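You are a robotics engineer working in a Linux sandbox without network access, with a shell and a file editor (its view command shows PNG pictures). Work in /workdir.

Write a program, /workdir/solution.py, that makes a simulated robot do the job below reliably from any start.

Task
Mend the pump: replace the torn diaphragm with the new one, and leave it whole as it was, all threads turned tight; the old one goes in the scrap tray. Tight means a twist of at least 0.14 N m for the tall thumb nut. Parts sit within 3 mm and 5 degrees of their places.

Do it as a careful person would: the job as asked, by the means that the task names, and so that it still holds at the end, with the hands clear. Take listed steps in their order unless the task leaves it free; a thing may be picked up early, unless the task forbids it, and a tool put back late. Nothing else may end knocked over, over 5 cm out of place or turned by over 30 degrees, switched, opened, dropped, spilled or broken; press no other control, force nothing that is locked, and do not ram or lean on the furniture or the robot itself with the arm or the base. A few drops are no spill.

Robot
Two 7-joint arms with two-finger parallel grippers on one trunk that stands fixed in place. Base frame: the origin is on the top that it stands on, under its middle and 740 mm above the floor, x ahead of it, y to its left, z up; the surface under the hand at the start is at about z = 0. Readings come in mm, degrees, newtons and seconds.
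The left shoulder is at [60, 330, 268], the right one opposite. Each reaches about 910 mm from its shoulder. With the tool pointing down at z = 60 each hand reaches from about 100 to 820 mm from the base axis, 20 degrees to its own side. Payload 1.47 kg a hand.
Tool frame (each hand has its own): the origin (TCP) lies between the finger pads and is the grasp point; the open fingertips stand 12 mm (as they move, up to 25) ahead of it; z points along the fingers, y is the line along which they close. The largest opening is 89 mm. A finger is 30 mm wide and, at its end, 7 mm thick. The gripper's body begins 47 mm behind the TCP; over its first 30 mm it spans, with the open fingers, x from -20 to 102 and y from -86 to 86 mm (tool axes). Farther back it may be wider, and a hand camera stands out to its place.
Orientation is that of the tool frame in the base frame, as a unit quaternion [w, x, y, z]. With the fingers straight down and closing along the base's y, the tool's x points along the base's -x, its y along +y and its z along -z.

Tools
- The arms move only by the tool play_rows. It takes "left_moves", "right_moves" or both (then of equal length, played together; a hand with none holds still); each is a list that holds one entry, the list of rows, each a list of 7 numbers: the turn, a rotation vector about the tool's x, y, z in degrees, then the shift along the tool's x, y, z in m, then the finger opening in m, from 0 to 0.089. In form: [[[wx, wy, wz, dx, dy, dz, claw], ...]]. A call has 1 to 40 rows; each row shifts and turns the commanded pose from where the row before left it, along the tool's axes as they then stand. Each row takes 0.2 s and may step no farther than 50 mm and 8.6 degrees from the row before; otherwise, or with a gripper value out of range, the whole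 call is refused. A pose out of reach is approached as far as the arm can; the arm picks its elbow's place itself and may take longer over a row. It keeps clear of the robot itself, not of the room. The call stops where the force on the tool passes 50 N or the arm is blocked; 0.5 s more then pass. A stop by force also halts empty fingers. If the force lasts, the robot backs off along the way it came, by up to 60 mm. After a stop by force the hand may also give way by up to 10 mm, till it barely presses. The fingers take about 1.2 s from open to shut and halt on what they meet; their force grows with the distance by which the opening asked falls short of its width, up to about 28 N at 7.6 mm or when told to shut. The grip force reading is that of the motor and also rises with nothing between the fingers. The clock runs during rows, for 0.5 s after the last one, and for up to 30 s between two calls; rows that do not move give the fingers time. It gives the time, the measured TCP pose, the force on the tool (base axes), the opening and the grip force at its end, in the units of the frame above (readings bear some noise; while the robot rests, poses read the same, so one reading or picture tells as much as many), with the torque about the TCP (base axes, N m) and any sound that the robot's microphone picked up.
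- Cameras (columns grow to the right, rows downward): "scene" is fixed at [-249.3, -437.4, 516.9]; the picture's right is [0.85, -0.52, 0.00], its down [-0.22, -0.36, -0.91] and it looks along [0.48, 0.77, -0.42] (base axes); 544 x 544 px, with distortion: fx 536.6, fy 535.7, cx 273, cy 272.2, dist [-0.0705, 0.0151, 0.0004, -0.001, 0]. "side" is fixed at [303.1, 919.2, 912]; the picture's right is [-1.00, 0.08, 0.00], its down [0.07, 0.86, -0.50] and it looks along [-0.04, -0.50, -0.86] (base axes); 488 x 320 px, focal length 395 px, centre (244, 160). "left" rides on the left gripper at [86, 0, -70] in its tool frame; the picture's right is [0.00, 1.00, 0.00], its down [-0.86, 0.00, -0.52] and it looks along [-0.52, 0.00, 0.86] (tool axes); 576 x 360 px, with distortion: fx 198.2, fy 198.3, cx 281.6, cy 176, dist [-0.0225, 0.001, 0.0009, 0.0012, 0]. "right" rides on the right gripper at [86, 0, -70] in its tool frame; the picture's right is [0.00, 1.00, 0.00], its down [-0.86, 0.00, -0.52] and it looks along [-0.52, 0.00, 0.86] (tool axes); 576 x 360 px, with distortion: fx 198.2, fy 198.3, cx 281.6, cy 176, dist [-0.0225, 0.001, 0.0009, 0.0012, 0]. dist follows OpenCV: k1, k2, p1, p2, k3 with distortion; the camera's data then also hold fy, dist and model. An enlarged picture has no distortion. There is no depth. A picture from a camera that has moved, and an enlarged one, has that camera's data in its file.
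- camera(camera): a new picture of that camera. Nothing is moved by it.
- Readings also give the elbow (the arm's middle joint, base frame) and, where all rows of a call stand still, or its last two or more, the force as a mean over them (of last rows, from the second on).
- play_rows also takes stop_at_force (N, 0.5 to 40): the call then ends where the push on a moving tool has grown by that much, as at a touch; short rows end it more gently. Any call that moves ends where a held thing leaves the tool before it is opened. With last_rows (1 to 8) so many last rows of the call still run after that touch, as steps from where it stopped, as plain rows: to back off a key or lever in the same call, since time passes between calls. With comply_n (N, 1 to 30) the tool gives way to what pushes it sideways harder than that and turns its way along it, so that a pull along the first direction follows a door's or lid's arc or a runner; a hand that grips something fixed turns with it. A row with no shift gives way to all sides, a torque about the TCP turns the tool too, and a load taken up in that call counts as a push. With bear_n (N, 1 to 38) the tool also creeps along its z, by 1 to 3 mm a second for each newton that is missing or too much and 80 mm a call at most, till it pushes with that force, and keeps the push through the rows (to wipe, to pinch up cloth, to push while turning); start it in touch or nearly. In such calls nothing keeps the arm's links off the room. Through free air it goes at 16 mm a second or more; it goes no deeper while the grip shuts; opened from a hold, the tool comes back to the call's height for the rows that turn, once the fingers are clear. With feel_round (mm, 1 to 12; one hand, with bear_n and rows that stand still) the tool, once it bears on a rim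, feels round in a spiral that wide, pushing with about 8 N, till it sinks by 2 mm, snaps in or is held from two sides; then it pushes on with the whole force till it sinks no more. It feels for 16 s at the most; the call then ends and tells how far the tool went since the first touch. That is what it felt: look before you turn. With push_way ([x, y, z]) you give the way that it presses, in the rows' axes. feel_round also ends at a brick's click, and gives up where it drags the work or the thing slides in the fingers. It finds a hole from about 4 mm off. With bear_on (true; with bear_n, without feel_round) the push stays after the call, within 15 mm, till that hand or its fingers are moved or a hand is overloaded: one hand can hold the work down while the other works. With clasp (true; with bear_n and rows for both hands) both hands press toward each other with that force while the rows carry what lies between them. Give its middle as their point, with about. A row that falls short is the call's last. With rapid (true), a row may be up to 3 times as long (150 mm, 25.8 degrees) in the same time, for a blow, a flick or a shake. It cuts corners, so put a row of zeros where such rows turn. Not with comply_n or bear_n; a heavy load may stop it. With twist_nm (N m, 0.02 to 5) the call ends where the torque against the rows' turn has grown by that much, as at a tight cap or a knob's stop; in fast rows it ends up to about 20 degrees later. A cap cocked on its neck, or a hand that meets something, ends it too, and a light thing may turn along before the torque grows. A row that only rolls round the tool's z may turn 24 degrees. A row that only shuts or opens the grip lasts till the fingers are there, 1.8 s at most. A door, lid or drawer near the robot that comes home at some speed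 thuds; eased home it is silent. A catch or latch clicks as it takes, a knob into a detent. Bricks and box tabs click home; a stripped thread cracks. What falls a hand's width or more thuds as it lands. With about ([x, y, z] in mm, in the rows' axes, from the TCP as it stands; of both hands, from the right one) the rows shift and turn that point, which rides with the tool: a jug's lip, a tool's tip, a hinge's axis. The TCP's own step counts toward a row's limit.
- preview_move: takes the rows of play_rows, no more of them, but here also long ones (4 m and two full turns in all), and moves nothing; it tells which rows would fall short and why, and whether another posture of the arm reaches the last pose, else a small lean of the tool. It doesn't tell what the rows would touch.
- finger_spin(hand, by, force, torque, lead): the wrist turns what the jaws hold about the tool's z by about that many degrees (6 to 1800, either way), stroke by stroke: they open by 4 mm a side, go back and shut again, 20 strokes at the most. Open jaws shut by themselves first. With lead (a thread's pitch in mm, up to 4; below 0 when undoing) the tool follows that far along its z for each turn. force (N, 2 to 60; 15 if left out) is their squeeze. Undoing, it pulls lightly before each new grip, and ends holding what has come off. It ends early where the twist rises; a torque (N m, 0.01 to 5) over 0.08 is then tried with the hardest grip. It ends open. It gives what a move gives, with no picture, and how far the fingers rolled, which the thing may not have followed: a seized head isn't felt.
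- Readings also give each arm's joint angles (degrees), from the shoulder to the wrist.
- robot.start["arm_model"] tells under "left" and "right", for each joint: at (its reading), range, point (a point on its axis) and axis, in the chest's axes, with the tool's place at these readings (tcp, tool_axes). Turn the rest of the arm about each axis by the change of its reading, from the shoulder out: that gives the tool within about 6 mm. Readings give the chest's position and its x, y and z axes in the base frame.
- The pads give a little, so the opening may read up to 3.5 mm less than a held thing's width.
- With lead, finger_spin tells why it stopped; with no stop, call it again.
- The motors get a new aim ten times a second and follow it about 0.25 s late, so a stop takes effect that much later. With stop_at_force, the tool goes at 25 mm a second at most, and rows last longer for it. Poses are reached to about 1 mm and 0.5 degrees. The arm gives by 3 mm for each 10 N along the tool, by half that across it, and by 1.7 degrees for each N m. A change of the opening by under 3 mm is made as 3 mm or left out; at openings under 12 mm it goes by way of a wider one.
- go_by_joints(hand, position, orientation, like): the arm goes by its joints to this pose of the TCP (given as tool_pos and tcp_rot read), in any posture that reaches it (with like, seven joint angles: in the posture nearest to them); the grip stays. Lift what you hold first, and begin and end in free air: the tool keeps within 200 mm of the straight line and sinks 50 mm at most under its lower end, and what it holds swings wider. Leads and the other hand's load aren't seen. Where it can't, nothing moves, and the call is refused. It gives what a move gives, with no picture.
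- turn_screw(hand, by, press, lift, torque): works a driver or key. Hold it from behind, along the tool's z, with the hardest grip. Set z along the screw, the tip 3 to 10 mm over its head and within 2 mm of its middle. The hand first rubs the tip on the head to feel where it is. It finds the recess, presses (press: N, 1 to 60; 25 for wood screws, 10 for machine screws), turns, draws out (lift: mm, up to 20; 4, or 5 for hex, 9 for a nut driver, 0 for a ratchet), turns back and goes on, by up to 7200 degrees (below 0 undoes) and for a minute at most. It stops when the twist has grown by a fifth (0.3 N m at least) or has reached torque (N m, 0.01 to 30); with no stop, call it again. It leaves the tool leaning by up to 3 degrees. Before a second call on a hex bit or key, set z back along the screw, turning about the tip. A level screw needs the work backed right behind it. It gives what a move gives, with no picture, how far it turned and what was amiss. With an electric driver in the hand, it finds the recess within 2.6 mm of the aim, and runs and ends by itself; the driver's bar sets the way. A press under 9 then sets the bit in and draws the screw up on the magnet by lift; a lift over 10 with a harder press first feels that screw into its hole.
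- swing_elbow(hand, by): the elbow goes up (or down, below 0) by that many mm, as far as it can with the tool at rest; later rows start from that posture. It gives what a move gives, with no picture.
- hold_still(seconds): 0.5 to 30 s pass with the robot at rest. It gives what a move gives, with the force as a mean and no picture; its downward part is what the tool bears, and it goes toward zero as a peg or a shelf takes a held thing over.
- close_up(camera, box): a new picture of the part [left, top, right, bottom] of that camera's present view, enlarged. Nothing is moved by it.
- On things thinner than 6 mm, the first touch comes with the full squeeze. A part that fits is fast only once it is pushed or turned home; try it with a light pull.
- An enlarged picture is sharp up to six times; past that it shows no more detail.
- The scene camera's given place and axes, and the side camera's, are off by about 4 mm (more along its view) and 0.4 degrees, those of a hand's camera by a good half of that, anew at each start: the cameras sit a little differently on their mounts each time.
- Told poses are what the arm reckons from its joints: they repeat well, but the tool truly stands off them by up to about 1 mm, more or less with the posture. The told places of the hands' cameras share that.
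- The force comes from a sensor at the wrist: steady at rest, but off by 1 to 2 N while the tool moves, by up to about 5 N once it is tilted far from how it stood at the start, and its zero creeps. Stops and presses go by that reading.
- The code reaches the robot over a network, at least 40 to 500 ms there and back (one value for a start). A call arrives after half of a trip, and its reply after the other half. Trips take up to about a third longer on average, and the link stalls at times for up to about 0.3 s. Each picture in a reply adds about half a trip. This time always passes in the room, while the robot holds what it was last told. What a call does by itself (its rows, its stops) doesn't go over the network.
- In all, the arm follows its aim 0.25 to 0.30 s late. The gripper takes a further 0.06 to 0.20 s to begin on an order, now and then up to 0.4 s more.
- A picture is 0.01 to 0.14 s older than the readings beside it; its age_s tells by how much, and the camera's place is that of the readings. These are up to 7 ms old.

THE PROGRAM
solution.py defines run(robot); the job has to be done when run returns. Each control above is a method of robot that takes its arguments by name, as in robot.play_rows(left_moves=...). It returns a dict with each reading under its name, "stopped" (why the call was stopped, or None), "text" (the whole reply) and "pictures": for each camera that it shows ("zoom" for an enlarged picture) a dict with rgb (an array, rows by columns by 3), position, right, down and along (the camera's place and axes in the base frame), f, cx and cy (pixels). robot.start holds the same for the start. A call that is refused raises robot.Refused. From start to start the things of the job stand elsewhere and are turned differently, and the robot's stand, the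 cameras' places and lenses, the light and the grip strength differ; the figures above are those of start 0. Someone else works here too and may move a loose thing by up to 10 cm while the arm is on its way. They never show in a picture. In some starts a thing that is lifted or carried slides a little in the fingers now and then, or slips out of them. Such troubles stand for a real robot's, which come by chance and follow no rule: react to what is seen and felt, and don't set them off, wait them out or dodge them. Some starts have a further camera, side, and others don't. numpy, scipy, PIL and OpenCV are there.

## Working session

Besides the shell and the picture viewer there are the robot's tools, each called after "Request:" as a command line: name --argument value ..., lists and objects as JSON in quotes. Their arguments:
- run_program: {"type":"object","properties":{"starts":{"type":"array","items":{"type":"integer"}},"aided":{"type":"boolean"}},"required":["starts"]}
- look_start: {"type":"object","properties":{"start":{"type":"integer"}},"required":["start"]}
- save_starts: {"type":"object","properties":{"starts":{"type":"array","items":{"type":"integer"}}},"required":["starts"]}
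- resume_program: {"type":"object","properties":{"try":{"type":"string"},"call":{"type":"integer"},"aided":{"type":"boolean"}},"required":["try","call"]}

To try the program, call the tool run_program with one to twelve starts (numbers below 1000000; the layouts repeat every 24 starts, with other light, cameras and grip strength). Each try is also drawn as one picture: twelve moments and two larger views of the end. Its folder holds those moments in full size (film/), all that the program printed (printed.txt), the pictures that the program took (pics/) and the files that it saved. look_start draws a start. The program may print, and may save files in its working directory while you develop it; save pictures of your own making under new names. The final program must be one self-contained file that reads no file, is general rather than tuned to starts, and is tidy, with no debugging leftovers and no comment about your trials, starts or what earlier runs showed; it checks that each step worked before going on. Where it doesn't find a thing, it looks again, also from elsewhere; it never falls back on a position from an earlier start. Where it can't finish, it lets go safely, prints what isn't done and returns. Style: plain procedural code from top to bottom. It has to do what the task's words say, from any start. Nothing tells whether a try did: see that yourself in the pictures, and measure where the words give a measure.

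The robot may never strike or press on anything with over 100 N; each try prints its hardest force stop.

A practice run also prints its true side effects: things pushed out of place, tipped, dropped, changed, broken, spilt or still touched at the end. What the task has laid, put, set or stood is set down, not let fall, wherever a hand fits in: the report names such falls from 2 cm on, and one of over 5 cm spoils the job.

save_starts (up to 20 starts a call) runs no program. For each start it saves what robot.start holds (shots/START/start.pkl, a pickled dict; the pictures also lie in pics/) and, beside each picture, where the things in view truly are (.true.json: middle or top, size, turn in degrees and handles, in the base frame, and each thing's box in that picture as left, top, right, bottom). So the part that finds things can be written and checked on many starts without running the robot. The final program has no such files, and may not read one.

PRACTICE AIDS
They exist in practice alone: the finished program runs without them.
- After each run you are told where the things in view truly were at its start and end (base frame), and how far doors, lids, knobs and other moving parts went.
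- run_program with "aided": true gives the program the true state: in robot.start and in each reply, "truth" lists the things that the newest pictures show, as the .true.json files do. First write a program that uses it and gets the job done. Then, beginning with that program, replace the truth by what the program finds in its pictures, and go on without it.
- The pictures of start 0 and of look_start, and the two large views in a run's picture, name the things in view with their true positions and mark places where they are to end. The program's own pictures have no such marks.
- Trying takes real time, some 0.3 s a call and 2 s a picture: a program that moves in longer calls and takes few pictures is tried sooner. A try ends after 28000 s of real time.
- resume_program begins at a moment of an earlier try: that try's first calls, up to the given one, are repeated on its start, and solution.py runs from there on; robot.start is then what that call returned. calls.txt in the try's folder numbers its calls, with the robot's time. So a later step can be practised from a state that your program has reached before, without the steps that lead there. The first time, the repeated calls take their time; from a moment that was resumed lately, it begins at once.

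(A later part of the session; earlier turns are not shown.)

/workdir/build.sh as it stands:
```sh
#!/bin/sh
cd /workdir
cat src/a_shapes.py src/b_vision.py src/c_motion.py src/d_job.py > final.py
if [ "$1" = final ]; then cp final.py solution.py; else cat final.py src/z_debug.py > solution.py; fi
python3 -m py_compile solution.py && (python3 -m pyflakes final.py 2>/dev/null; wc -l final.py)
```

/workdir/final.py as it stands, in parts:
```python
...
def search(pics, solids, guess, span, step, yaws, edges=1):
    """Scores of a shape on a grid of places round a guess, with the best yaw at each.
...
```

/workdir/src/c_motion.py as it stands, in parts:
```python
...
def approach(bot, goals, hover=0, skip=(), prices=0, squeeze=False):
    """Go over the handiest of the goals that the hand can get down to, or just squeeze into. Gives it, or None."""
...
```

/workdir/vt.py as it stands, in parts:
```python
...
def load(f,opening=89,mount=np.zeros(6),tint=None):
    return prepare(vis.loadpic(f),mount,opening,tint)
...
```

```bash
cd /workdir && ./build.sh final && awk 'length>120' solution.py && cp -r src src_v8 && cp solution.py solution_039.py && md5sum solution.py && grep -n "def on_bare_table" -A6 solution.py
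```

```text
1571 final.py
ccd712bdfe1da8626e873964b24e30d1  solution.py
688:def on_bare_table(bot, points):
689-    """How far points lie inside the table's edge and clear of the parts that have been put down on it."""
690-    loose = [name for name in PARTS if name not in bot.fitted and name != bot.held]
691-    gaps = [side_gap(SHAPES[name][0], points - bot.at[name][:3]) for name in loose]
692-    return np.min([on_table(bot, points), *gaps], 0)
693-
694-
```

Request:
run_program --starts '[3218,3219,3221,3223,3225,3226,3228,3231,3232,3236,3238,3239]'

```text
start 3218: the program ran to its end; ended at 1060 s after 497 calls; force stops 0; side effects: none; picture: runs/039_start3218/film.png
truly, at the start (base frame, mm): vacuum pump middle [233.0, 275.0, 78.0], turned 66.0 degrees; new diaphragm middle [283.0, 522.0, 25.0], turned 99.0 degrees; valve plate middle [257.0, 329.0, 119.0], turned 66.0 degrees; pump head middle [260.0, 336.0, 139.0], turned 66.0 degrees; tall thumb nut middle [222.0, 345.0, 154.0], turned 66.0 degrees; tall thumb nut middle [258.0, 290.0, 154.0], turned 66.0 degrees; tall thumb nut middle [287.0, 355.0, 154.0], turned 66.0 degrees; scrap top [302.0, -192.0, 4.0], turned 80.0 degrees; spares board middle [283.0, 522.0, 9.0], turned 99.0 degrees; scrap tray middle [302.0, -192.0, 13.0], turned 80.0 degrees
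truly, at the end (base frame, mm): vacuum pump middle [233.0, 275.0, 78.0], turned 65.0 degrees; new diaphragm middle [258.0, 331.0, 107.0], turned 46.0 degrees; valve plate middle [258.0, 329.0, 119.0], turned 66.0 degrees; pump head middle [261.0, 337.0, 139.0], turned 66.0 degrees; tall thumb nut middle [222.0, 346.0, 154.0], turned -169.0 degrees; tall thumb nut middle [258.0, 291.0, 154.0], turned -146.0 degrees; tall thumb nut middle [287.0, 355.0, 154.0], turned -117.0 degrees; torn diaphragm middle [299.0, -193.0, 11.0], turned 8.0 degrees; scrap top [302.0, -192.0, 4.0], turned 80.0 degrees; spares board middle [284.0, 522.0, 9.0], turned 99.0 degrees
The pump is mended and the torn diaphragm lies in the scrap tray.

start 3219: the program ran to its end; ended at 1290 s after 530 calls; force stops 0; side effects: none; picture: runs/039_start3219/film.png
truly, at the start (base frame, mm): vacuum pump middle [196.0, 204.0, 78.0], turned -177.0 degrees; new diaphragm middle [-137.0, 106.0, 25.0], turned -118.0 degrees; valve plate middle [136.0, 201.0, 119.0], turned -177.0 degrees; pump head middle [129.0, 201.0, 139.0], turned -177.0 degrees; tall thumb nut middle [138.0, 162.0, 154.0], turned -177.0 degrees; tall thumb nut middle [171.0, 219.0, 154.0], turned -177.0 degrees; tall thumb nut middle [100.0, 216.0, 154.0], turned -177.0 degrees; scrap top [429.0, 645.0, 4.0], turned -122.0 degrees; pump leaflet middle [428.0, 41.0, 133.0], turned -139.0 degrees; scrap tray middle [429.0, 645.0, 13.0], turned -122.0 degrees
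truly, at the end (base frame, mm): vacuum pump middle [196.0, 204.0, 78.0], turned -177.0 degrees; new diaphragm middle [137.0, 201.0, 107.0], turned -38.0 degrees; valve plate middle [137.0, 200.0, 119.0], turned -177.0 degrees; pump head middle [130.0, 200.0, 139.0], turned -177.0 degrees; tall thumb nut middle [138.0, 162.0, 154.0], turned -93.0 degrees; tall thumb nut middle [171.0, 219.0, 154.0], turned -137.0 degrees; tall thumb nut middle [100.0, 215.0, 154.0], turned 127.0 degrees; torn diaphragm middle [429.0, 646.0, 11.0], turned -79.0 degrees; scrap top [430.0, 645.0, 4.0], turned -122.0 degrees; spares board middle [-137.0, 106.0, 9.0], turned -118.0 degrees; pump leaflet middle [428.0, 41.0, 133.0], turned -139.0 degrees
The pump is mended and the torn diaphragm lies in the scrap tray.

start 3221: the program ran to its end; ended at 1172 s after 558 calls; force stops 0; side effects: none; picture: runs/039_start3221/film.png
truly, at the start (base frame, mm): vacuum pump middle [147.0, -99.0, 78.0], turned 80.0 degrees; new diaphragm middle [198.0, 96.0, 25.0], turned 81.0 degrees; valve plate middle [157.0, -40.0, 119.0], turned 80.0 degrees; pump head middle [159.0, -33.0, 139.0], turned 80.0 degrees; tall thumb nut middle [119.0, -33.0, 154.0], turned 80.0 degrees; tall thumb nut middle [167.0, -78.0, 154.0], turned 80.0 degrees; tall thumb nut middle [180.0, -8.0, 154.0], turned 80.0 degrees; scrap top [231.0, -621.0, 4.0], turned 75.0 degrees; scrap tray middle [231.0, -621.0, 13.0], turned 75.0 degrees; spares board middle [198.0, 96.0, 9.0], turned 81.0 degrees
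truly, at the end (base frame, mm): vacuum pump middle [147.0, -99.0, 78.0], turned 80.0 degrees; new diaphragm middle [157.0, -40.0, 107.0], turned 73.0 degrees; valve plate middle [158.0, -39.0, 119.0], turned 80.0 degrees; pump head middle [158.0, -32.0, 139.0], turned 80.0 degrees; tall thumb nut middle [119.0, -33.0, 154.0], turned -105.0 degrees; tall thumb nut middle [167.0, -78.0, 154.0], turned -59.0 degrees; tall thumb nut middle [180.0, -8.0, 154.0], turned -28.0 degrees; torn diaphragm middle [230.0, -623.0, 11.0], turned -46.0 degrees; scrap top [231.0, -621.0, 4.0], turned 75.0 degrees; spares board middle [198.0, 96.0, 9.0], turned 81.0 degrees
The pump is mended and the torn diaphragm lies in the scrap tray.

start 3223: the program ran to its end; ended at 948 s after 499 calls; force stops 0; side effects: none; picture: runs/039_start3223/film.png
truly, at the start (base frame, mm): vacuum pump middle [200.0, -106.0, 78.0], turned 23.0 degrees; new diaphragm middle [252.0, 225.0, 25.0], turned 89.0 degrees; valve plate middle [255.0, -83.0, 119.0], turned 23.0 degrees; pump head middle [262.0, -80.0, 139.0], turned 23.0 degrees; tall thumb nut middle [240.0, -47.0, 154.0], turned 23.0 degrees; tall thumb nut middle [229.0, -112.0, 154.0], turned 23.0 degrees; tall thumb nut middle [294.0, -84.0, 154.0], turned 23.0 degrees; scrap top [291.0, -503.0, 4.0], turned 90.0 degrees; scrap tray middle [291.0, -503.0, 13.0], turned 90.0 degrees
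truly, at the end (base frame, mm): vacuum pump middle [200.0, -106.0, 78.0], turned 23.0 degrees; new diaphragm middle [255.0, -82.0, 107.0], turned 70.0 degrees; valve plate middle [256.0, -83.0, 119.0], turned 23.0 degrees; pump head middle [262.0, -80.0, 139.0], turned 22.0 degrees; tall thumb nut middle [240.0, -47.0, 154.0], turned -163.0 degrees; tall thumb nut middle [229.0, -112.0, 154.0], turned 165.0 degrees; tall thumb nut middle [294.0, -84.0, 154.0], turned -168.0 degrees; torn diaphragm middle [287.0, -503.0, 11.0], turned -69.0 degrees; scrap top [291.0, -503.0, 4.0], turned 90.0 degrees
The pump is mended and the torn diaphragm lies in the scrap tray.

start 3225: the program ran to its end; ended at 1002 s after 591 calls; force stops 0; side effects: none; picture: runs/039_start3225/film.png
truly, at the start (base frame, mm): vacuum pump middle [255.0, 211.0, 78.0], turned -146.0 degrees; new diaphragm middle [-163.0, 8.0, 25.0], turned -159.0 degrees; valve plate middle [205.0, 177.0, 119.0], turned -146.0 degrees; pump head middle [199.0, 173.0, 139.0], turned -146.0 degrees; tall thumb nut middle [227.0, 145.0, 154.0], turned -146.0 degrees; tall thumb nut middle [225.0, 210.0, 154.0], turned -146.0 degrees; tall thumb nut middle [166.0, 171.0, 154.0], turned -146.0 degrees; scrap top [361.0, 568.0, 4.0], turned -153.0 degrees; pump leaflet middle [384.0, 7.0, 133.0], turned -135.0 degrees; scrap tray middle [361.0, 568.0, 13.0], turned -153.0 degrees
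truly, at the end (base frame, mm): vacuum pump middle [255.0, 211.0, 78.0], turned -146.0 degrees; new diaphragm middle [205.0, 176.0, 107.0], turned -63.0 degrees; valve plate middle [205.0, 176.0, 119.0], turned -146.0 degrees; pump head middle [199.0, 172.0, 139.0], turned -145.0 degrees; tall thumb nut middle [227.0, 144.0, 154.0], turned -124.0 degrees; tall thumb nut middle [225.0, 210.0, 154.0], turned -7.0 degrees; tall thumb nut middle [167.0, 170.0, 154.0], turned 56.0 degrees; torn diaphragm middle [361.0, 569.0, 11.0], turned -66.0 degrees; scrap top [361.0, 569.0, 4.0], turned -153.0 degrees; pump leaflet middle [384.0, 7.0, 133.0], turned -135.0 degrees
The pump is mended and the torn diaphragm lies in the scrap tray.

start 3226: the program ran to its end; ended at 927 s after 488 calls; force stops 0; side effects: none; picture: runs/039_start3226/film.png
truly, at the start (base frame, mm): vacuum pump middle [221.0, 83.0, 78.0], turned -111.0 degrees; new diaphragm middle [78.0, -144.0, 25.0], turned -66.0 degrees; valve plate middle [199.0, 28.0, 119.0], turned -111.0 degrees; pump head middle [197.0, 21.0, 139.0], turned -111.0 degrees; tall thumb nut middle [236.0, 13.0, 154.0], turned -111.0 degrees; tall thumb nut middle [197.0, 67.0, 154.0], turned -111.0 degrees; tall thumb nut middle [171.0, 1.0, 154.0], turned -111.0 degrees; scrap top [10.0, 572.0, 4.0], turned -119.0 degrees; pump leaflet middle [477.0, 286.0, 133.0], turned -94.0 degrees
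truly, at the end (base frame, mm): vacuum pump middle [221.0, 84.0, 78.0], turned -111.0 degrees; new diaphragm middle [200.0, 27.0, 107.0], turned -19.0 degrees; valve plate middle [199.0, 28.0, 119.0], turned -111.0 degrees; pump head middle [196.0, 21.0, 139.0], turned -111.0 degrees; tall thumb nut middle [236.0, 14.0, 154.0], turned 68.0 degrees; tall thumb nut middle [197.0, 67.0, 154.0], turned 70.0 degrees; tall thumb nut middle [171.0, 1.0, 154.0], turned 24.0 degrees; torn diaphragm middle [9.0, 575.0, 11.0], turned 56.0 degrees; scrap top [10.0, 572.0, 4.0], turned -119.0 degrees; spares board middle [78.0, -144.0, 9.0], turned -66.0 degrees; pump leaflet middle [477.0, 286.0, 133.0], turned -94.0 degrees
The pump is mended and the torn diaphragm lies in the scrap tray.

start 3228: the program ran to its end; ended at 1085 s after 478 calls; force stops 0; side effects: none; picture: runs/039_start3228/film.png
truly, at the start (base frame, mm): vacuum pump middle [320.0, 357.0, 78.0], turned -81.0 degrees; new diaphragm middle [-131.0, 109.0, 25.0], turned -137.0 degrees; valve plate middle [330.0, 298.0, 119.0], turned -81.0 degrees; pump head middle [331.0, 291.0, 139.0], turned -81.0 degrees; tall thumb nut middle [368.0, 304.0, 154.0], turned -81.0 degrees; tall thumb nut middle [308.0, 330.0, 154.0], turned -81.0 degrees; tall thumb nut middle [319.0, 261.0, 154.0], turned -81.0 degrees; scrap top [469.0, 595.0, 4.0], turned -149.0 degrees; pump leaflet middle [391.0, 56.0, 133.0], turned -138.0 degrees
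truly, at the end (base frame, mm): vacuum pump middle [319.0, 357.0, 78.0], turned -80.0 degrees; new diaphragm middle [330.0, 298.0, 107.0], turned -29.0 degrees; valve plate middle [330.0, 298.0, 119.0], turned -80.0 degrees; pump head middle [331.0, 290.0, 139.0], turned -80.0 degrees; tall thumb nut middle [368.0, 304.0, 154.0], turned 38.0 degrees; tall thumb nut middle [307.0, 330.0, 154.0], turned 43.0 degrees; tall thumb nut middle [319.0, 260.0, 154.0], turned 130.0 degrees; scrap top [470.0, 595.0, 4.0], turned -149.0 degrees; pump leaflet middle [391.0, 56.0, 133.0], turned -138.0 degrees
The pump is mended and the torn diaphragm lies in the scrap tray.

start 3231: the program ran to its end; ended at 1018 s after 510 calls; force stops 0; side effects: none; picture: runs/039_start3231/film.png
truly, at the start (base frame, mm): vacuum pump middle [157.0, -141.0, 78.0], turned 84.0 degrees; new diaphragm middle [254.0, 185.0, 25.0], turned 112.0 degrees; valve plate middle [164.0, -82.0, 119.0], turned 84.0 degrees; pump head middle [165.0, -74.0, 139.0], turned 84.0 degrees; tall thumb nut middle [125.0, -77.0, 154.0], turned 84.0 degrees; tall thumb nut middle [176.0, -119.0, 154.0], turned 84.0 degrees; tall thumb nut middle [184.0, -48.0, 154.0], turned 84.0 degrees; scrap top [133.0, -488.0, 4.0], turned 57.0 degrees; spares board middle [254.0, 185.0, 9.0], turned 112.0 degrees; scrap tray middle [133.0, -488.0, 13.0], turned 57.0 degrees
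truly, at the end (base frame, mm): vacuum pump middle [157.0, -141.0, 78.0], turned 84.0 degrees; new diaphragm middle [163.0, -81.0, 107.0], turned 132.0 degrees; valve plate middle [164.0, -81.0, 119.0], turned 84.0 degrees; pump head middle [165.0, -74.0, 139.0], turned 84.0 degrees; tall thumb nut middle [125.0, -77.0, 154.0], turned -65.0 degrees; tall thumb nut middle [176.0, -118.0, 154.0], turned -84.0 degrees; tall thumb nut middle [184.0, -48.0, 154.0], turned -70.0 degrees; torn diaphragm middle [130.0, -508.0, 11.0], turned -71.0 degrees; scrap top [134.0, -488.0, 4.0], turned 57.0 degrees
The pump is mended and the torn diaphragm lies in the scrap tray.

start 3232: the program ran to its end; ended at 1141 s after 546 calls; force stops 0; side effects: none; picture: runs/039_start3232/film.png
truly, at the start (base frame, mm): vacuum pump middle [175.0, -153.0, 78.0], turned 106.0 degrees; new diaphragm middle [158.0, 155.0, 25.0], turned 108.0 degrees; valve plate middle [159.0, -95.0, 119.0], turned 106.0 degrees; pump head middle [157.0, -88.0, 139.0], turned 106.0 degrees; tall thumb nut middle [121.0, -105.0, 154.0], turned 106.0 degrees; tall thumb nut middle [184.0, -125.0, 154.0], turned 106.0 degrees; tall thumb nut middle [165.0, -56.0, 154.0], turned 106.0 degrees; scrap top [199.0, -583.0, 4.0], turned 92.0 degrees; scrap tray middle [199.0, -583.0, 13.0], turned 92.0 degrees
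truly, at the end (base frame, mm): vacuum pump middle [175.0, -153.0, 78.0], turned 106.0 degrees; new diaphragm middle [158.0, -96.0, 107.0], turned 94.0 degrees; valve plate middle [159.0, -95.0, 119.0], turned 106.0 degrees; pump head middle [156.0, -88.0, 139.0], turned 106.0 degrees; tall thumb nut middle [121.0, -106.0, 154.0], turned -57.0 degrees; tall thumb nut middle [184.0, -125.0, 154.0], turned -150.0 degrees; tall thumb nut middle [165.0, -57.0, 154.0], turned -103.0 degrees; torn diaphragm middle [197.0, -584.0, 11.0], turned -17.0 degrees; scrap top [199.0, -583.0, 4.0], turned 92.0 degrees; spares board middle [158.0, 155.0, 9.0], turned 108.0 degrees; pump leaflet middle [-219.0, -220.0, 133.0], turned 95.0 degrees
The pump is mended and the torn diaphragm lies in the scrap tray.

start 3236: the program ran to its end; ended at 1255 s after 503 calls; force stops 0; side effects: none; picture: runs/039_start3236/film.png
truly, at the start (base frame, mm): vacuum pump middle [270.0, 272.0, 78.0], turned -171.0 degrees; new diaphragm middle [-244.0, 40.0, 25.0], turned -137.0 degrees; valve plate middle [211.0, 263.0, 119.0], turned -171.0 degrees; pump head middle [203.0, 261.0, 139.0], turned -171.0 degrees; tall thumb nut middle [217.0, 224.0, 154.0], turned -171.0 degrees; tall thumb nut middle [243.0, 285.0, 154.0], turned -171.0 degrees; tall thumb nut middle [173.0, 273.0, 154.0], turned -171.0 degrees; scrap top [315.0, 559.0, 4.0], turned -130.0 degrees; pump leaflet middle [337.0, -38.0, 133.0], turned -133.0 degrees; scrap tray middle [315.0, 559.0, 13.0], turned -130.0 degrees
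truly, at the end (base frame, mm): vacuum pump middle [270.0, 272.0, 78.0], turned -171.0 degrees; new diaphragm middle [211.0, 261.0, 107.0], turned -13.0 degrees; valve plate middle [211.0, 263.0, 119.0], turned -171.0 degrees; pump head middle [204.0, 261.0, 139.0], turned -171.0 degrees; tall thumb nut middle [217.0, 224.0, 154.0], turned -38.0 degrees; tall thumb nut middle [243.0, 284.0, 154.0], turned 98.0 degrees; tall thumb nut middle [173.0, 273.0, 154.0], turned 99.0 degrees; torn diaphragm middle [316.0, 558.0, 11.0], turned -111.0 degrees; scrap top [315.0, 559.0, 4.0], turned -130.0 degrees; pump leaflet middle [337.0, -38.0, 133.0], turned -133.0 degrees
The pump is mended and the torn diaphragm lies in the scrap tray.

start 3238: the program ran to its end; ended at 1623 s after 522 calls; force stops 0; side effects: none; picture: runs/039_start3238/film.png
truly, at the start (base frame, mm): vacuum pump middle [199.0, 248.0, 78.0], turned -137.0 degrees; new diaphragm middle [-135.0, 115.0, 25.0], turned -139.0 degrees; valve plate middle [155.0, 207.0, 119.0], turned -137.0 degrees; pump head middle [149.0, 202.0, 139.0], turned -137.0 degrees; tall thumb nut middle [181.0, 179.0, 154.0], turned -137.0 degrees; tall thumb nut middle [169.0, 243.0, 154.0], turned -137.0 degrees; tall thumb nut middle [118.0, 195.0, 154.0], turned -137.0 degrees; scrap top [368.0, 618.0, 4.0], turned -114.0 degrees; pump leaflet middle [429.0, 81.0, 133.0], turned -128.0 degrees; scrap tray middle [368.0, 618.0, 13.0], turned -114.0 degrees
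truly, at the end (base frame, mm): vacuum pump middle [198.0, 248.0, 78.0], turned -137.0 degrees; new diaphragm middle [155.0, 207.0, 107.0], turned -59.0 degrees; valve plate middle [154.0, 207.0, 119.0], turned -137.0 degrees; pump head middle [148.0, 203.0, 139.0], turned -137.0 degrees; tall thumb nut middle [181.0, 179.0, 154.0], turned -93.0 degrees; tall thumb nut middle [169.0, 244.0, 154.0], turned 72.0 degrees; tall thumb nut middle [117.0, 196.0, 154.0], turned 108.0 degrees; torn diaphragm middle [367.0, 621.0, 11.0], turned -47.0 degrees; scrap top [368.0, 618.0, 4.0], turned -114.0 degrees; pump leaflet middle [429.0, 81.0, 133.0], turned -128.0 degrees; spares board middle [-135.0, 115.0, 9.0], turned -139.0 degrees
The pump is mended and the torn diaphragm lies in the scrap tray.

start 3239: the program ran to its end; ended at 1129 s after 494 calls; force stops 0; side effects: none; picture: runs/039_start3239/film.png
truly, at the start (base frame, mm): vacuum pump middle [272.0, 369.0, 78.0], turned 173.0 degrees; new diaphragm middle [-132.0, 115.0, 25.0], turned -120.0 degrees; valve plate middle [213.0, 376.0, 119.0], turned 173.0 degrees; pump head middle [205.0, 377.0, 139.0], turned 173.0 degrees; tall thumb nut middle [208.0, 338.0, 154.0], turned 173.0 degrees; tall thumb nut middle [250.0, 388.0, 154.0], turned 173.0 degrees; tall thumb nut middle [180.0, 397.0, 154.0], turned 173.0 degrees; scrap top [457.0, 613.0, 4.0], turned -154.0 degrees; pump leaflet middle [447.0, 103.0, 133.0], turned -147.0 degrees
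truly, at the end (base frame, mm): vacuum pump middle [272.0, 368.0, 78.0], turned 173.0 degrees; new diaphragm middle [214.0, 376.0, 107.0], turned 24.0 degrees; valve plate middle [212.0, 376.0, 119.0], turned 173.0 degrees; pump head middle [206.0, 377.0, 139.0], turned 172.0 degrees; tall thumb nut middle [208.0, 337.0, 154.0], turned -104.0 degrees; tall thumb nut middle [250.0, 388.0, 154.0], turned -52.0 degrees; tall thumb nut middle [180.0, 396.0, 154.0], turned 129.0 degrees; torn diaphragm middle [458.0, 613.0, 11.0], turned -162.0 degrees; scrap top [457.0, 614.0, 4.0], turned -154.0 degrees; pump leaflet middle [447.0, 103.0, 133.0], turned -147.0 degrees
The pump is mended and the torn diaphragm lies in the scrap tray.
```

```bash
cd /workdir && md5sum solution.py solution_039.py && python3 - <<'E'
import json, glob, numpy as np
from PIL import Image
fs = sorted(glob.glob('runs/039_start3228/pics/*.json'))
near = []
for f in fs:
    j = json.load(open(f))
    if 'position' in j and np.linalg.norm(np.array(j['position'][:2]) - [469, 595]) < 130 and j['position'][2] < 260:
        near.append(f); print(f, np.round(j['position']))
ims = [Image.open(f[:-5] + '.png').convert('RGB').resize((576, 360)) for f in near[-2:]]
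W = Image.new('RGB', (576 * len(ims), 360))
for i, im in enumerate(ims): W.paste(im, (576 * i, 0))
W.save('pics/check3228.png')
E
```

```text
ccd712bdfe1da8626e873964b24e30d1  solution.py
ccd712bdfe1da8626e873964b24e30d1  solution_039.py
runs/039_start3228/pics/093_zoom.json [445. 632. 253.]
runs/039_start3228/pics/248_zoom.json [558. 511. 177.]
runs/039_start3228/pics/280_zoom.json [461. 641. 251.]
runs/039_start3228/pics/284_zoom.json [447. 680. 156.]
runs/039_start3228/pics/292_zoom.json [443. 679. 161.]
runs/039_start3228/pics/297_zoom.json [443. 679. 159.]
runs/039_start3228/pics/353_zoom.json [511. 502. 172.]
runs/039_start3228/pics/364_zoom.json [511. 503. 172.]
runs/039_start3228/pics/433_zoom.json [515. 474. 152.]
```

View /workdir/runs/039_start3228/film.png

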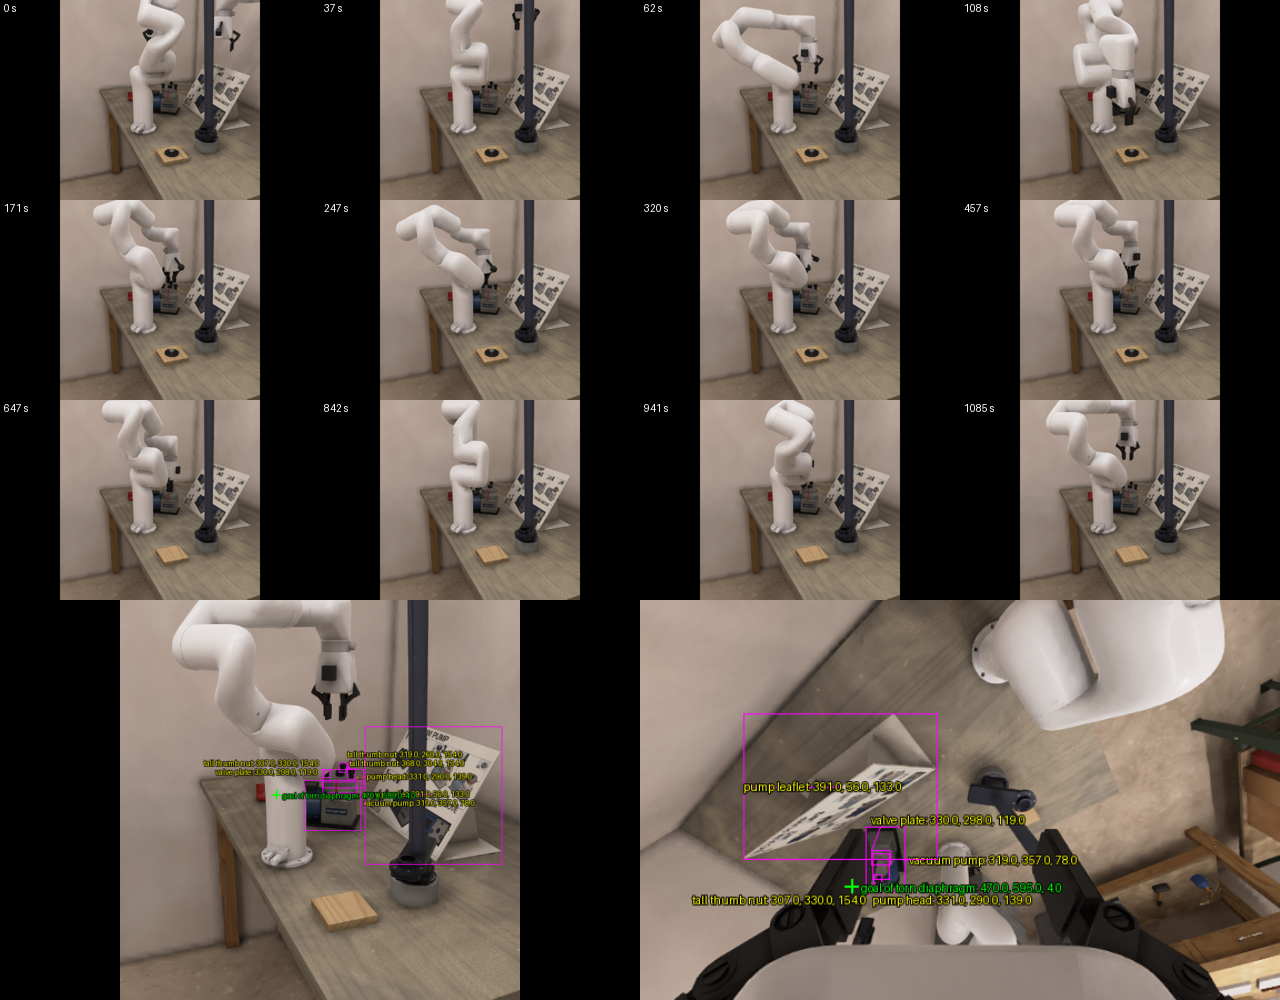

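```bash
cd /workdir && python3 - <<'E'
from PIL import Image
ims = [Image.open(f'runs/039_start3228/pics/{n}_zoom.png').convert('RGB').resize((480, 300)) for n in ('284', '292', '297')]
W = Image.new('RGB', (480 * 3, 300))
for i, im in enumerate(ims): W.paste(im, (480 * i, 0))
W.save('pics/check3228.png')
E
sed -n 283,298p runs/039_start3228/calls.txt | tr '\n' ';'
```

```text
283 596.3 s play_rows;284 598.2 s play_rows;285 599.5 s play_rows;286 600.9 s go_by_joints;287 602.3 s go_by_joints;288 602.7 s preview_move;289 605.8 s play_rows;290 607.1 s go_by_joints;291 608.4 s go_by_joints;292 608.7 s close_up;293 610.1 s play_rows;294 612.7 s play_rows;295 614.4 s play_rows;296 615.9 s play_rows;297 617.0 s preview_move;298 622.1 s play_rows;
```

View /workdir/pics/check3228.png

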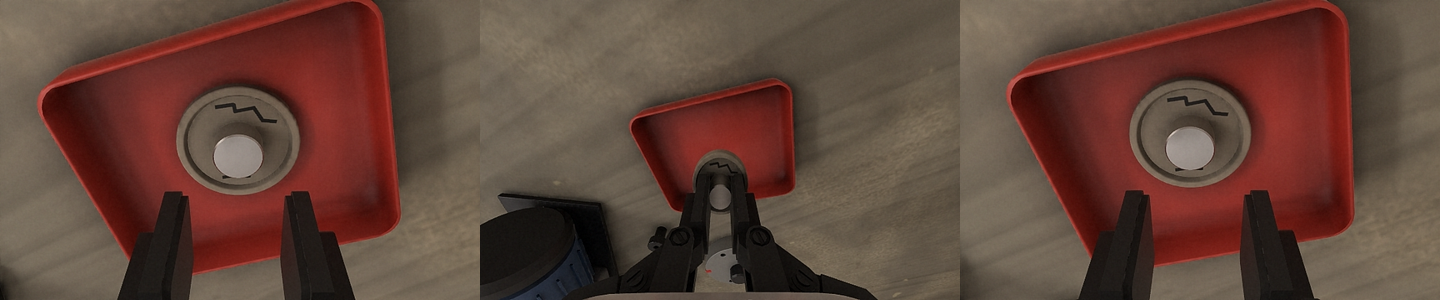

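```bash
cd /workdir && ls runs/039_start3228 && cat > recov.py <<'E'
import sys, glob, json, re, numpy as np
for d in sorted(glob.glob(f'runs/{sys.argv[1]}_start*')):
    P = []
    for f in sorted(glob.glob(d + '/pics/*_zoom.json'), key=lambda f: int(re.search(r'/(\d+)_zoom', f)[1])):
        j = json.load(open(f)); P.append((int(re.search(r'/(\d+)_zoom', f)[1]), np.array(j['position']), j['f']))
    # wide looks from above after the start-up: searches for a thing that wasn't where it was expected
    wide = [(n, p.round().astype(int).tolist()) for n, p, f in P[7:] if f < 330 and p[2] > 195]
    print(d[5:], 'zooms', len(P), 'searches', wide)
E
python3 recov.py 039; echo; python3 recov.py 038; echo; python3 recov.py 034 | cut -c1-200
```

```text
calls.txt
film
film.png
pics
printed.txt
solution.py
039_start3218 zooms 43 searches [(108, [307, 356, 275]), (136, [308, 349, 274])]
039_start3219 zooms 47 searches [(198, [134, 123, 257]), (243, [172, 140, 256]), (401, [204, 54, 251]), (537, [172, 141, 267]), (547, [136, 123, 262])]
039_start3221 zooms 43 searches [(153, [201, -11, 274]), (172, [200, 1, 276]), (198, [182, 7, 274])]
039_start3223 zooms 43 searches [(159, [282, -43, 276]), (185, [286, -48, 274])]
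039_start3225 zooms 45 searches [(176, [218, 125, 274]), (224, [250, 147, 274])]
039_start3226 zooms 43 searches [(151, [236, -6, 275]), (177, [237, -7, 274])]
039_start3228 zooms 47 searches [(172, [381, 288, 274]), (219, [375, 328, 274]), (280, [461, 641, 251]), (360, [543, 472, 251])]
039_start3231 zooms 45 searches [(131, [206, -50, 274]), (177, [185, -32, 274]), (273, [-93, -627, 250])]
039_start3232 zooms 43 searches [(142, [186, -51, 274]), (188, [161, -43, 274])]
039_start3236 zooms 43 searches [(206, [259, 225, 257]), (250, [274, 245, 256]), (505, [274, 243, 268]), (517, [262, 228, 263])]
039_start3238 zooms 43 searches [(194, [175, 142, 257]), (254, [220, 184, 257]), (466, [174, 143, 267]), (532, [219, 184, 267])]
039_start3239 zooms 44 searches [(133, [255, 410, 273]), (194, [267, 444, 256]), (239, [285, 384, 257]), (257, [346, 568, 250]), (495, [284, 383, 266])]

038_start3192 zooms 46 searches [(141, [302, 410, 274]), (230, [310, 386, 274])]
038_start3195 zooms 46 searches [(196, [128, 120, 256]), (240, [167, 137, 256]), (508, [166, 139, 267]), (518, [128, 121, 263]), (659, [129, 121, 257])]
038_start3196 zooms 46 searches [(170, [371, 287, 274]), (215, [366, 327, 274])]
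038_start3198 zooms 46 searches [(152, [201, 70, 276]), (179, [207, 73, 274]), (597, [200, 70, 275])]
038_start3200 zooms 90 searches [(151, [120, 27, 276]), (177, [121, 27, 274]), (227, [146, 57, 274]), (313, [303, 370, 250]), (316, [357, 325, 251]), (319, [303, 279, 251]), (487, [467, 410, 250]), (696, [357, 324, 250]), (699, [304, 369, 250]), (703, [303, 279, 250]), (878, [121, 28, 276])]
038_start3203 zooms 46 searches [(179, [228, 100, 275]), (224, [258, 125, 274])]
038_start3205 zooms 52 searches [(172, [324, 301, 274]), (334, [503, 398, 251]), (389, [293, 265, 381])]
038_start3214 zooms 46 searches [(185, [174, 141, 257]), (246, [220, 184, 256]), (462, [174, 140, 267]), (526, [218, 183, 268])]

034_start3122 zooms 46 searches [(102, [304, 353, 275]), (131, [304, 346, 274]), (536, [301, 354, 274])]
034_start3123 zooms 46 searches [(197, [129, 121, 257]), (242, [169, 138, 256]), (508, [168, 139, 268]), (517, [131, 122, 263]), (655, [129, 122, 256])]
034_start3125 zooms 46 searches [(150, [201, -12, 274]), (169, [200, 1, 275]), (195, [182, 6, 273]), (661, [200, 0, 275])]
034_start3129 zooms 50 searches [(182, [214, 126, 274]), (226, [246, 148, 274]), (282, [342, 447, 251]), (464, [330, 439, 250])]
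034_start3132 zooms 50 searches [(167, [381, 285, 274]), (214, [375, 323, 274]), (324, [287, 161, 251])]
034_start3135 zooms 46 searches [(137, [205, -52, 274]), (182, [185, -34, 273])]
034_start3136 zooms 46 searches [(141, [186, -50, 274]), (187, [162, -43, 274])]
034_start3142 zooms 46 searches [(192, [176, 138, 256]), (253, [222, 181, 256]), (462, [176, 139, 266]), (523, [221, 181, 267])]
```

```bash
cd /workdir && cat > sheet.py <<'E'
import sys, glob, re
from PIL import Image, ImageDraw
rows = [a.split(':') for a in sys.argv[2:]]
W = Image.new('RGB', (256 * 6, 160 * len(rows)))
for r, (start, first) in enumerate(rows):
    fs = sorted(glob.glob(f'runs/{sys.argv[1]}_start{start}/pics/*_zoom.png'), key=lambda f: int(re.search(r'/(\d+)_zoom', f)[1]))
    fs = [f for f in fs if int(re.search(r'/(\d+)_zoom', f)[1]) >= int(first)][:6]
    for c, f in enumerate(fs):
        im = Image.open(f).convert('RGB').resize((256, 160)); ImageDraw.Draw(im).text((3, 3), f'{start} {f[-12:-9]}', fill=(255, 255, 0))
        W.paste(im, (256 * c, 160 * r))
W.save('pics/sheet_extra.png')
E
python3 - <<'E'
import glob, json, re, numpy as np
for s in (3219, 3225, 3228, 3231, 3239, 3223):
    fs = sorted(glob.glob(f'/workdir/runs/039_start{s}/pics/*_zoom.json'), key=lambda f: int(re.search(r'/(\d+)_zoom', f)[1]))
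    print(s, ' '.join(f"{f[-13:-10]}:{json.load(open(f))['position'][2]:.0f}" for f in fs[7:]))
E
```

```text
3219 107:275 135:274 149:152 153:276 180:275 193:154 198:257 243:256 256:135 260:309 275:173 282:287 296:168 302:254 316:142 321:144 334:157 345:256 358:168 365:285 366:285 377:173 386:294 387:294 398:152 401:251 406:113 421:201 425:151 436:284 437:284 446:282 478:152 485:285 486:285 496:281 529:134 537:267 538:267 547:262
3225 101:275 130:275 144:153 148:275 176:274 191:153 198:276 224:274 239:152 243:308 257:173 264:288 278:167 287:272 297:160 302:162 324:174 414:157 419:157 426:273 438:168 447:286 448:286 464:172 474:295 475:295 487:152 494:285 495:285 507:281 543:151 552:285 553:285 564:282 597:152 606:286 607:286 616:282
3228 100:275 128:274 141:153 146:276 172:274 185:154 192:275 219:274 232:153 236:308 248:177 252:287 264:167 268:273 280:251 284:156 292:161 297:159 310:175 322:274 335:167 342:287 343:287 353:172 360:251 364:172 372:294 373:294 382:152 389:284 390:284 400:280 433:152 441:284 442:284 451:281 484:152 491:285 492:285 501:282
3231 102:274 131:274 145:152 149:275 177:274 190:152 194:275 220:274 233:152 237:309 244:301 248:308 273:250 290:287 301:167 306:272 321:152 327:155 339:174 347:274 356:167 363:286 364:286 387:172 405:293 406:294 416:152 423:286 424:285 435:282 468:151 475:285 476:285 485:282 517:151 524:285 525:285 535:282
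3239 105:275 133:273 147:152 151:276 177:274 190:152 194:256 239:257 251:135 257:250 261:307 273:171 277:288 288:168 297:256 304:142 309:142 324:156 340:256 348:166 355:286 356:286 367:172 374:294 375:294 384:152 392:284 393:284 402:281 434:151 441:285 442:285 452:282 486:134 495:266 496:266 505:262
3223 113:275 141:275 155:154 159:276 185:274 198:153 202:274 228:273 241:153 247:309 267:173 284:287 296:169 303:273 317:161 322:161 332:175 340:272 349:167 357:285 358:285 378:173 393:292 394:292 405:152 412:285 413:285 423:281 455:151 462:285 463:285 473:282 506:152 513:284 514:284 523:281
```

```bash
cd /workdir && python3 sheet.py 039 3219:398 3225:297 3228:343 3231:237 3239:239
```

```text
(no output)
```

View /workdir/pics/sheet_extra.png

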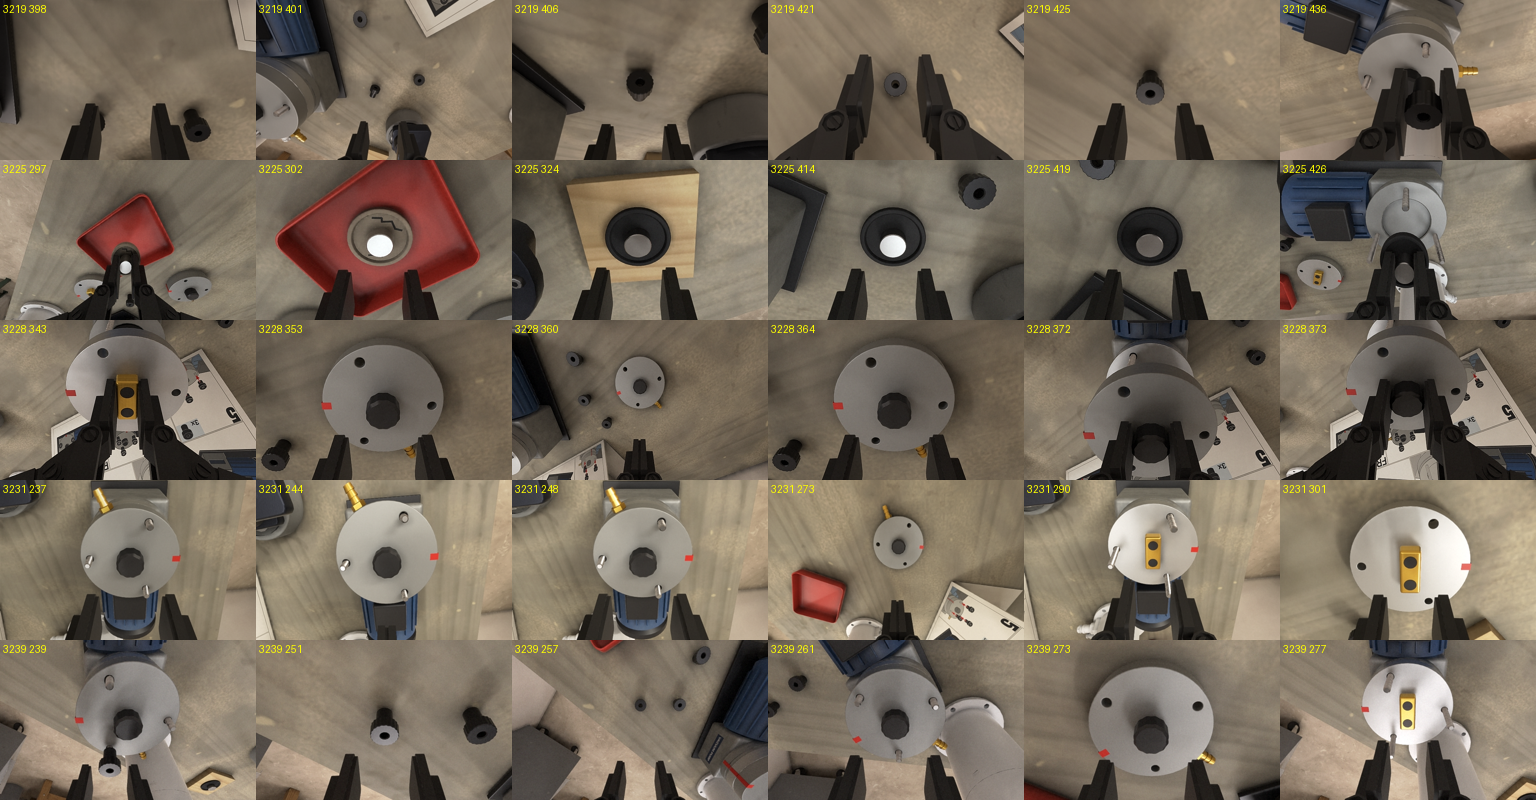

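```bash
cd /workdir && awk '/put_on new diaphragm/{f=1} f{print} /put_on valve plate/{exit}' runs/034_start3129/log.txt | cut -c1-190 | head -70; sed -n 325,414p runs/039_start3225/calls.txt | awk '{print $4}' | sort | uniq -c; sed -n '325p;414p' runs/039_start3225/calls.txt
```

```text
 473.1  > put_on new diaphragm
 473.1    > pick_up new diaphragm
 476.5        STRAIGHT -42 -> [-36.  -2.  -2. 145.  -0.  38.  45.]
 476.5        PREVIEW 40 row 33.. (row 33: the arm would meet the robot's body; short by 27.0 mm and 1.0 degrees; another posture of the arm reaches the last pose)
 480.9        PREVIEW 30 row 22.. (row 22: the arm would meet the robot's body; short by 23.0 mm and 0.0 degrees; another posture of the arm reaches the last pose)
 483.5        PREVIEW 26 row 21 (row 21: the arm would meet the robot's body; short by 15.0 mm and 0.0 degrees; another posture of the arm reaches the last pose)
 488.2        STRAIGHT 30 -> [ 80. -59.   2. 164.   2.  75.  47.]
 488.2        PREVIEW 20 row 15 (row 15: the arm would meet the robot's body; short by 17.0 mm and 0.0 degrees; another posture of the arm reaches the last pose)
 493.4        STRAIGHT 24 -> [122. -33.   3. 172.   3.  40.  49.]
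 496.5      approach <(96, 5)> 55 <(96,)> False -> [-161.72    8.84   49.    286.      0.  ] cpu2.8
 496.5      STRAIGHT 76 -> [ 49. -13.  76. 143.  19.  42.  36.]
 496.5      pic call 284 at [-161.7    7.9  104.2] roll 51 elb -64
 496.5      locate [-161.72    8.84    0.     16.  ] 12 0 -> ([-163.55   15.74    0.14   16.  ], 0.46) 
 496.5      locate [-161.72    8.84   18.     16.  ] 12 0 -> ([-163.43    8.54   18.15   16.  ], 0.66) 
 500.2      lower [-163.43    8.54   49.    286.      0.  ] 5 -> 49.20 
 502.8    pick_up -> True cpu2.9
 502.8    > insert
 502.8        STRAIGHT 94 -> [ 32.  -9.  94. 144.  15.  36.  39.]
 502.8        PREVIEW 25 row 5 (row 5: the arm would meet the robot's body; short by 5.0 mm and 0.0 degrees; another posture of the arm reaches the last pose)
 502.8        PREVIEW 26 row 6 (row 6: the arm would meet the robot's body; short by 31.0 mm and 1.0 degrees; another posture of the arm reaches the last pose)
 502.8        PREVIEW 29 row 6 (row 6: the arm would meet the robot's body; short by 31.0 mm and 4.0 degrees; another posture of the arm reaches the last pose)
 502.8        PREVIEW 31 row 6 (row 6: the arm would meet the robot's body; short by 10.0 mm and 0.0 degrees; another posture of the arm reaches the last pose)
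 502.8        STRAIGHT 94 -> [ 32.  -9.  94. 144.  15.  36.  39.]
 502.8        PREVIEW 24 row 6 (row 6: the arm would meet the robot's body; short by 26.0 mm and 0.0 degrees; another posture of the arm reaches the last pose)
 502.8        PREVIEW 26 row 6 (row 6: the arm would meet the robot's body; short by 18.0 mm and 0.0 degrees; another posture of the arm reaches the last pose)
 502.8        PREVIEW 28 row 6 (row 6: the arm would meet the robot's body; short by 14.0 mm and 0.0 degrees; another posture of the arm reaches the last pose)
 502.8        PREVIEW 35 row 6 (row 6: the arm would meet the robot's body; short by 17.0 mm and 0.0 degrees; another posture of the arm reaches the last pose)
 502.8        STRAIGHT 94 -> [ 32.  -9.  94. 144.  15.  36.  39.]
 502.8        PREVIEW 40 row 6 (row 6: the arm would meet the robot's body; short by 31.0 mm and 3.0 degrees; another posture of the arm reaches the last pose)
 502.8        PREVIEW 40 row 6 (row 6: the arm would meet the robot's body; short by 31.0 mm and 2.0 degrees; another posture of the arm reaches the last pose)
 502.8        PREVIEW 40 row 6 (row 6: the arm would meet the robot's body; short by 17.0 mm and 0.0 degrees; another posture of the arm reaches the last pose)
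 502.8        PREVIEW 38 row 6 (row 6: the arm would meet the robot's body; short by 29.0 mm and 3.0 degrees; another posture of the arm reaches the last pose)
 502.8        STRAIGHT 94 -> [ 32.  -9.  94. 144.  15.  36.  39.]
 502.8        PREVIEW 24 row 6 (row 6: the arm would meet the robot's body; short by 26.0 mm and 1.0 degrees; another posture of the arm reaches the last pose)
 502.8        PREVIEW 28 row 6 (row 6: the arm would meet the robot's body; short by 14.0 mm and 0.0 degrees; another posture of the arm reaches the last pose)
 502.8        PREVIEW 30 row 6 (row 6: the arm would meet the robot's body; short by 28.0 mm and 3.0 degrees; another posture of the arm reaches the last pose)
 502.8        PREVIEW 35 row 6 (row 6: the arm would meet the robot's body; short by 10.0 mm and 0.0 degrees; another posture of the arm reaches the last pose)
 502.8        STRAIGHT 94 -> [ 32.  -9.  94. 144.  15.  36.  39.]
 502.8        PREVIEW 28 row 6 (row 6: the arm would meet the robot's body; short by 31.0 mm and 3.0 degrees; another posture of the arm reaches the last pose)
 502.8        PREVIEW 39 row 6 (row 6: the arm would meet the robot's body; short by 15.0 mm and 0.0 degrees; another posture of the arm reaches the last pose)
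 502.8        PREVIEW 40 row 6 (row 6: the arm would meet the robot's body; short by 24.0 mm and 4.0 degrees; another posture of the arm reaches the last pose)
 502.8        PREVIEW 40 row 6 (row 6: the arm would meet the robot's body; short by 19.0 mm and 2.0 degrees; another posture of the arm reaches the last pose)
 502.8      approach <(6, 5)> 71.50 [0. 0. 0. 0. 0. 0.] -> None cpu5.7
 502.8    insert -> None cpu5.7
 502.8    > park
 502.8        STRAIGHT 94 -> [ 32.  -9.  94. 144.  15.  36.  39.]
 502.8        PREVIEW 36 row 6 (row 6: the arm would meet the robot's body; short by 31.0 mm and 4.0 degrees; another posture of the arm reaches the last pose)
 502.8        PREVIEW 36 row 6 (row 6: the arm would meet the robot's body; short by 29.0 mm and 4.0 degrees; another posture of the arm reaches the last pose)
 502.8        PREVIEW 37 row 5 (row 5: the arm would meet the robot's body; short by 5.0 mm and 0.0 degrees; another posture of the arm reaches the last pose)
 502.8        PREVIEW 39 row 6 (row 6: the arm would meet the robot's body; short by 18.0 mm and 0.0 degrees; another posture of the arm reaches the last pose)
 502.8        STRAIGHT 94 -> [ 32.  -9.  94. 144.  15.  36.  39.]
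 502.8        PREVIEW 40 row 5 (row 5: the arm would meet the robot's body; short by 18.0 mm and 1.0 degrees; another posture of the arm reaches the last pose)
 502.8        PREVIEW 40 row 5 (row 5: the arm would meet the robot's body; short by 29.0 mm and 2.0 degrees; another posture of the arm reaches the last pose)
 502.8        PREVIEW 40 row 5 (row 5: the arm would meet the robot's body; short by 20.0 mm and 0.0 degrees; another posture of the arm reaches the last pose)
 502.8        PREVIEW 40 row 5 (row 5: the arm would meet the robot's body; short by 18.0 mm and 0.0 degrees; another posture of the arm reaches the last pose)
 502.8        STRAIGHT 94 -> [ 32.  -9.  94. 144.  15.  36.  39.]
 502.8        PREVIEW 40 row 5 (row 5: the arm would meet the robot's body; short by 31.0 mm and 3.0 degrees; another posture of the arm reaches the last pose)
 502.8        PREVIEW 40 row 5 (row 5: the arm would meet the robot's body; short by 29.0 mm and 3.0 degrees; another posture of the arm reaches the last pose)
 502.8        PREVIEW 40 row 3.. (row 3: the arm would meet the robot's body; short by 5.0 mm and 0.0 degrees; another posture of the arm reaches the last pose)
 502.8        PREVIEW 40 row 4 (row 4: the arm would meet the robot's body; short by 18.0 mm and 1.0 degrees; another posture of the arm reaches the last pose)
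 502.8        STRAIGHT 94 -> [ 32.  -9.  94. 144.  15.  36.  39.]
 502.8        PREVIEW 17 row 6 (row 6: the arm would meet the robot's body; short by 18.0 mm and 0.0 degrees; another posture of the arm reaches the last pose)
 502.8        PREVIEW 18 row 6 (row 6: the arm would meet the robot's body; short by 18.0 mm and 0.0 degrees; another posture of the arm reaches the last pose)
 502.8        PREVIEW 27 row 6 (row 6: the arm would meet the robot's body; short by 15.0 mm and 0.0 degrees; another posture of the arm reaches the last pose)
 502.8        PREVIEW 24 row 6 (row 6: the arm would meet the robot's body; short by 26.0 mm and 2.0 degrees; another posture of the arm reaches the last pose)
 502.8        STRAIGHT 94 -> [ 32.  -9.  94. 144.  15.  36.  39.]
 502.8        PREVIEW 22 row 6.. (row 6: the arm would meet the robot's body; short by 31.0 mm and 2.0 degrees; another posture of the arm reaches the last pose)
 502.8        PREVIEW 30 row 8 (row 8: the arm would meet the robot's body; short by 18.0 mm and 2.0 degrees; another posture of the arm reaches the last pose)
 526.9        STRAIGHT 62 -> [121. -12.   4. 156.   2.  36.  49.]
 532.1      approach <(920, 5)> 30 -> [ 120.    -30.     31.   -125.54    0.  ] cpu7.0
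     12 close_up
     13 go_by_joints
     52 play_rows
     13 preview_move
325 547.3 s play_rows
414 675.9 s play_rows
```

```bash
cd /workdir && for d in runs/0{25,27,28,29,31,34,35,36,38}_start*; do [ -f $d/log.txt ] || continue; s=${d##*start}; n=$(grep -c "approach.*-> None" $d/log.txt); l=$(grep -c LOST $d/log.txt); p=$(grep -c PREVIEW $d/log.txt); r=$(awk '/STRAIGHT/{a=$3; gsub(/[\[\]]/,""); b=$7+0; if (b>40||b<-40) c++} END{print c+0}' $d/log.txt); [ $r -gt 0 -o $n -gt $l ] && echo "$d layout $((s%24)) none $n lost $l previews $p refused-straighten $r"; done
```

```text
runs/025_start2402 layout 2 none 1 lost 1 previews 0 refused-straighten 1
runs/025_start2405 layout 5 none 1 lost 0 previews 8 refused-straighten 8
runs/025_start2408 layout 8 none 12 lost 0 previews 0 refused-straighten 0
runs/025_start2418 layout 18 none 0 lost 0 previews 0 refused-straighten 2
runs/027_start2457 layout 9 none 4 lost 1 previews 5 refused-straighten 8
runs/028_start2453 layout 5 none 2 lost 0 previews 68 refused-straighten 0
runs/028_start2477 layout 5 none 3 lost 0 previews 3 refused-straighten 1
runs/028_start2487 layout 15 none 2 lost 0 previews 96 refused-straighten 0
runs/029_start2505 layout 9 none 1 lost 0 previews 38 refused-straighten 10
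runs/031_start2565 layout 21 none 4 lost 1 previews 0 refused-straighten 0
runs/034_start3129 layout 9 none 2 lost 2 previews 42 refused-straighten 11
runs/035_start3164 layout 20 none 0 lost 0 previews 0 refused-straighten 1
runs/038_start3200 layout 8 none 5 lost 2 previews 0 refused-straighten 0
```

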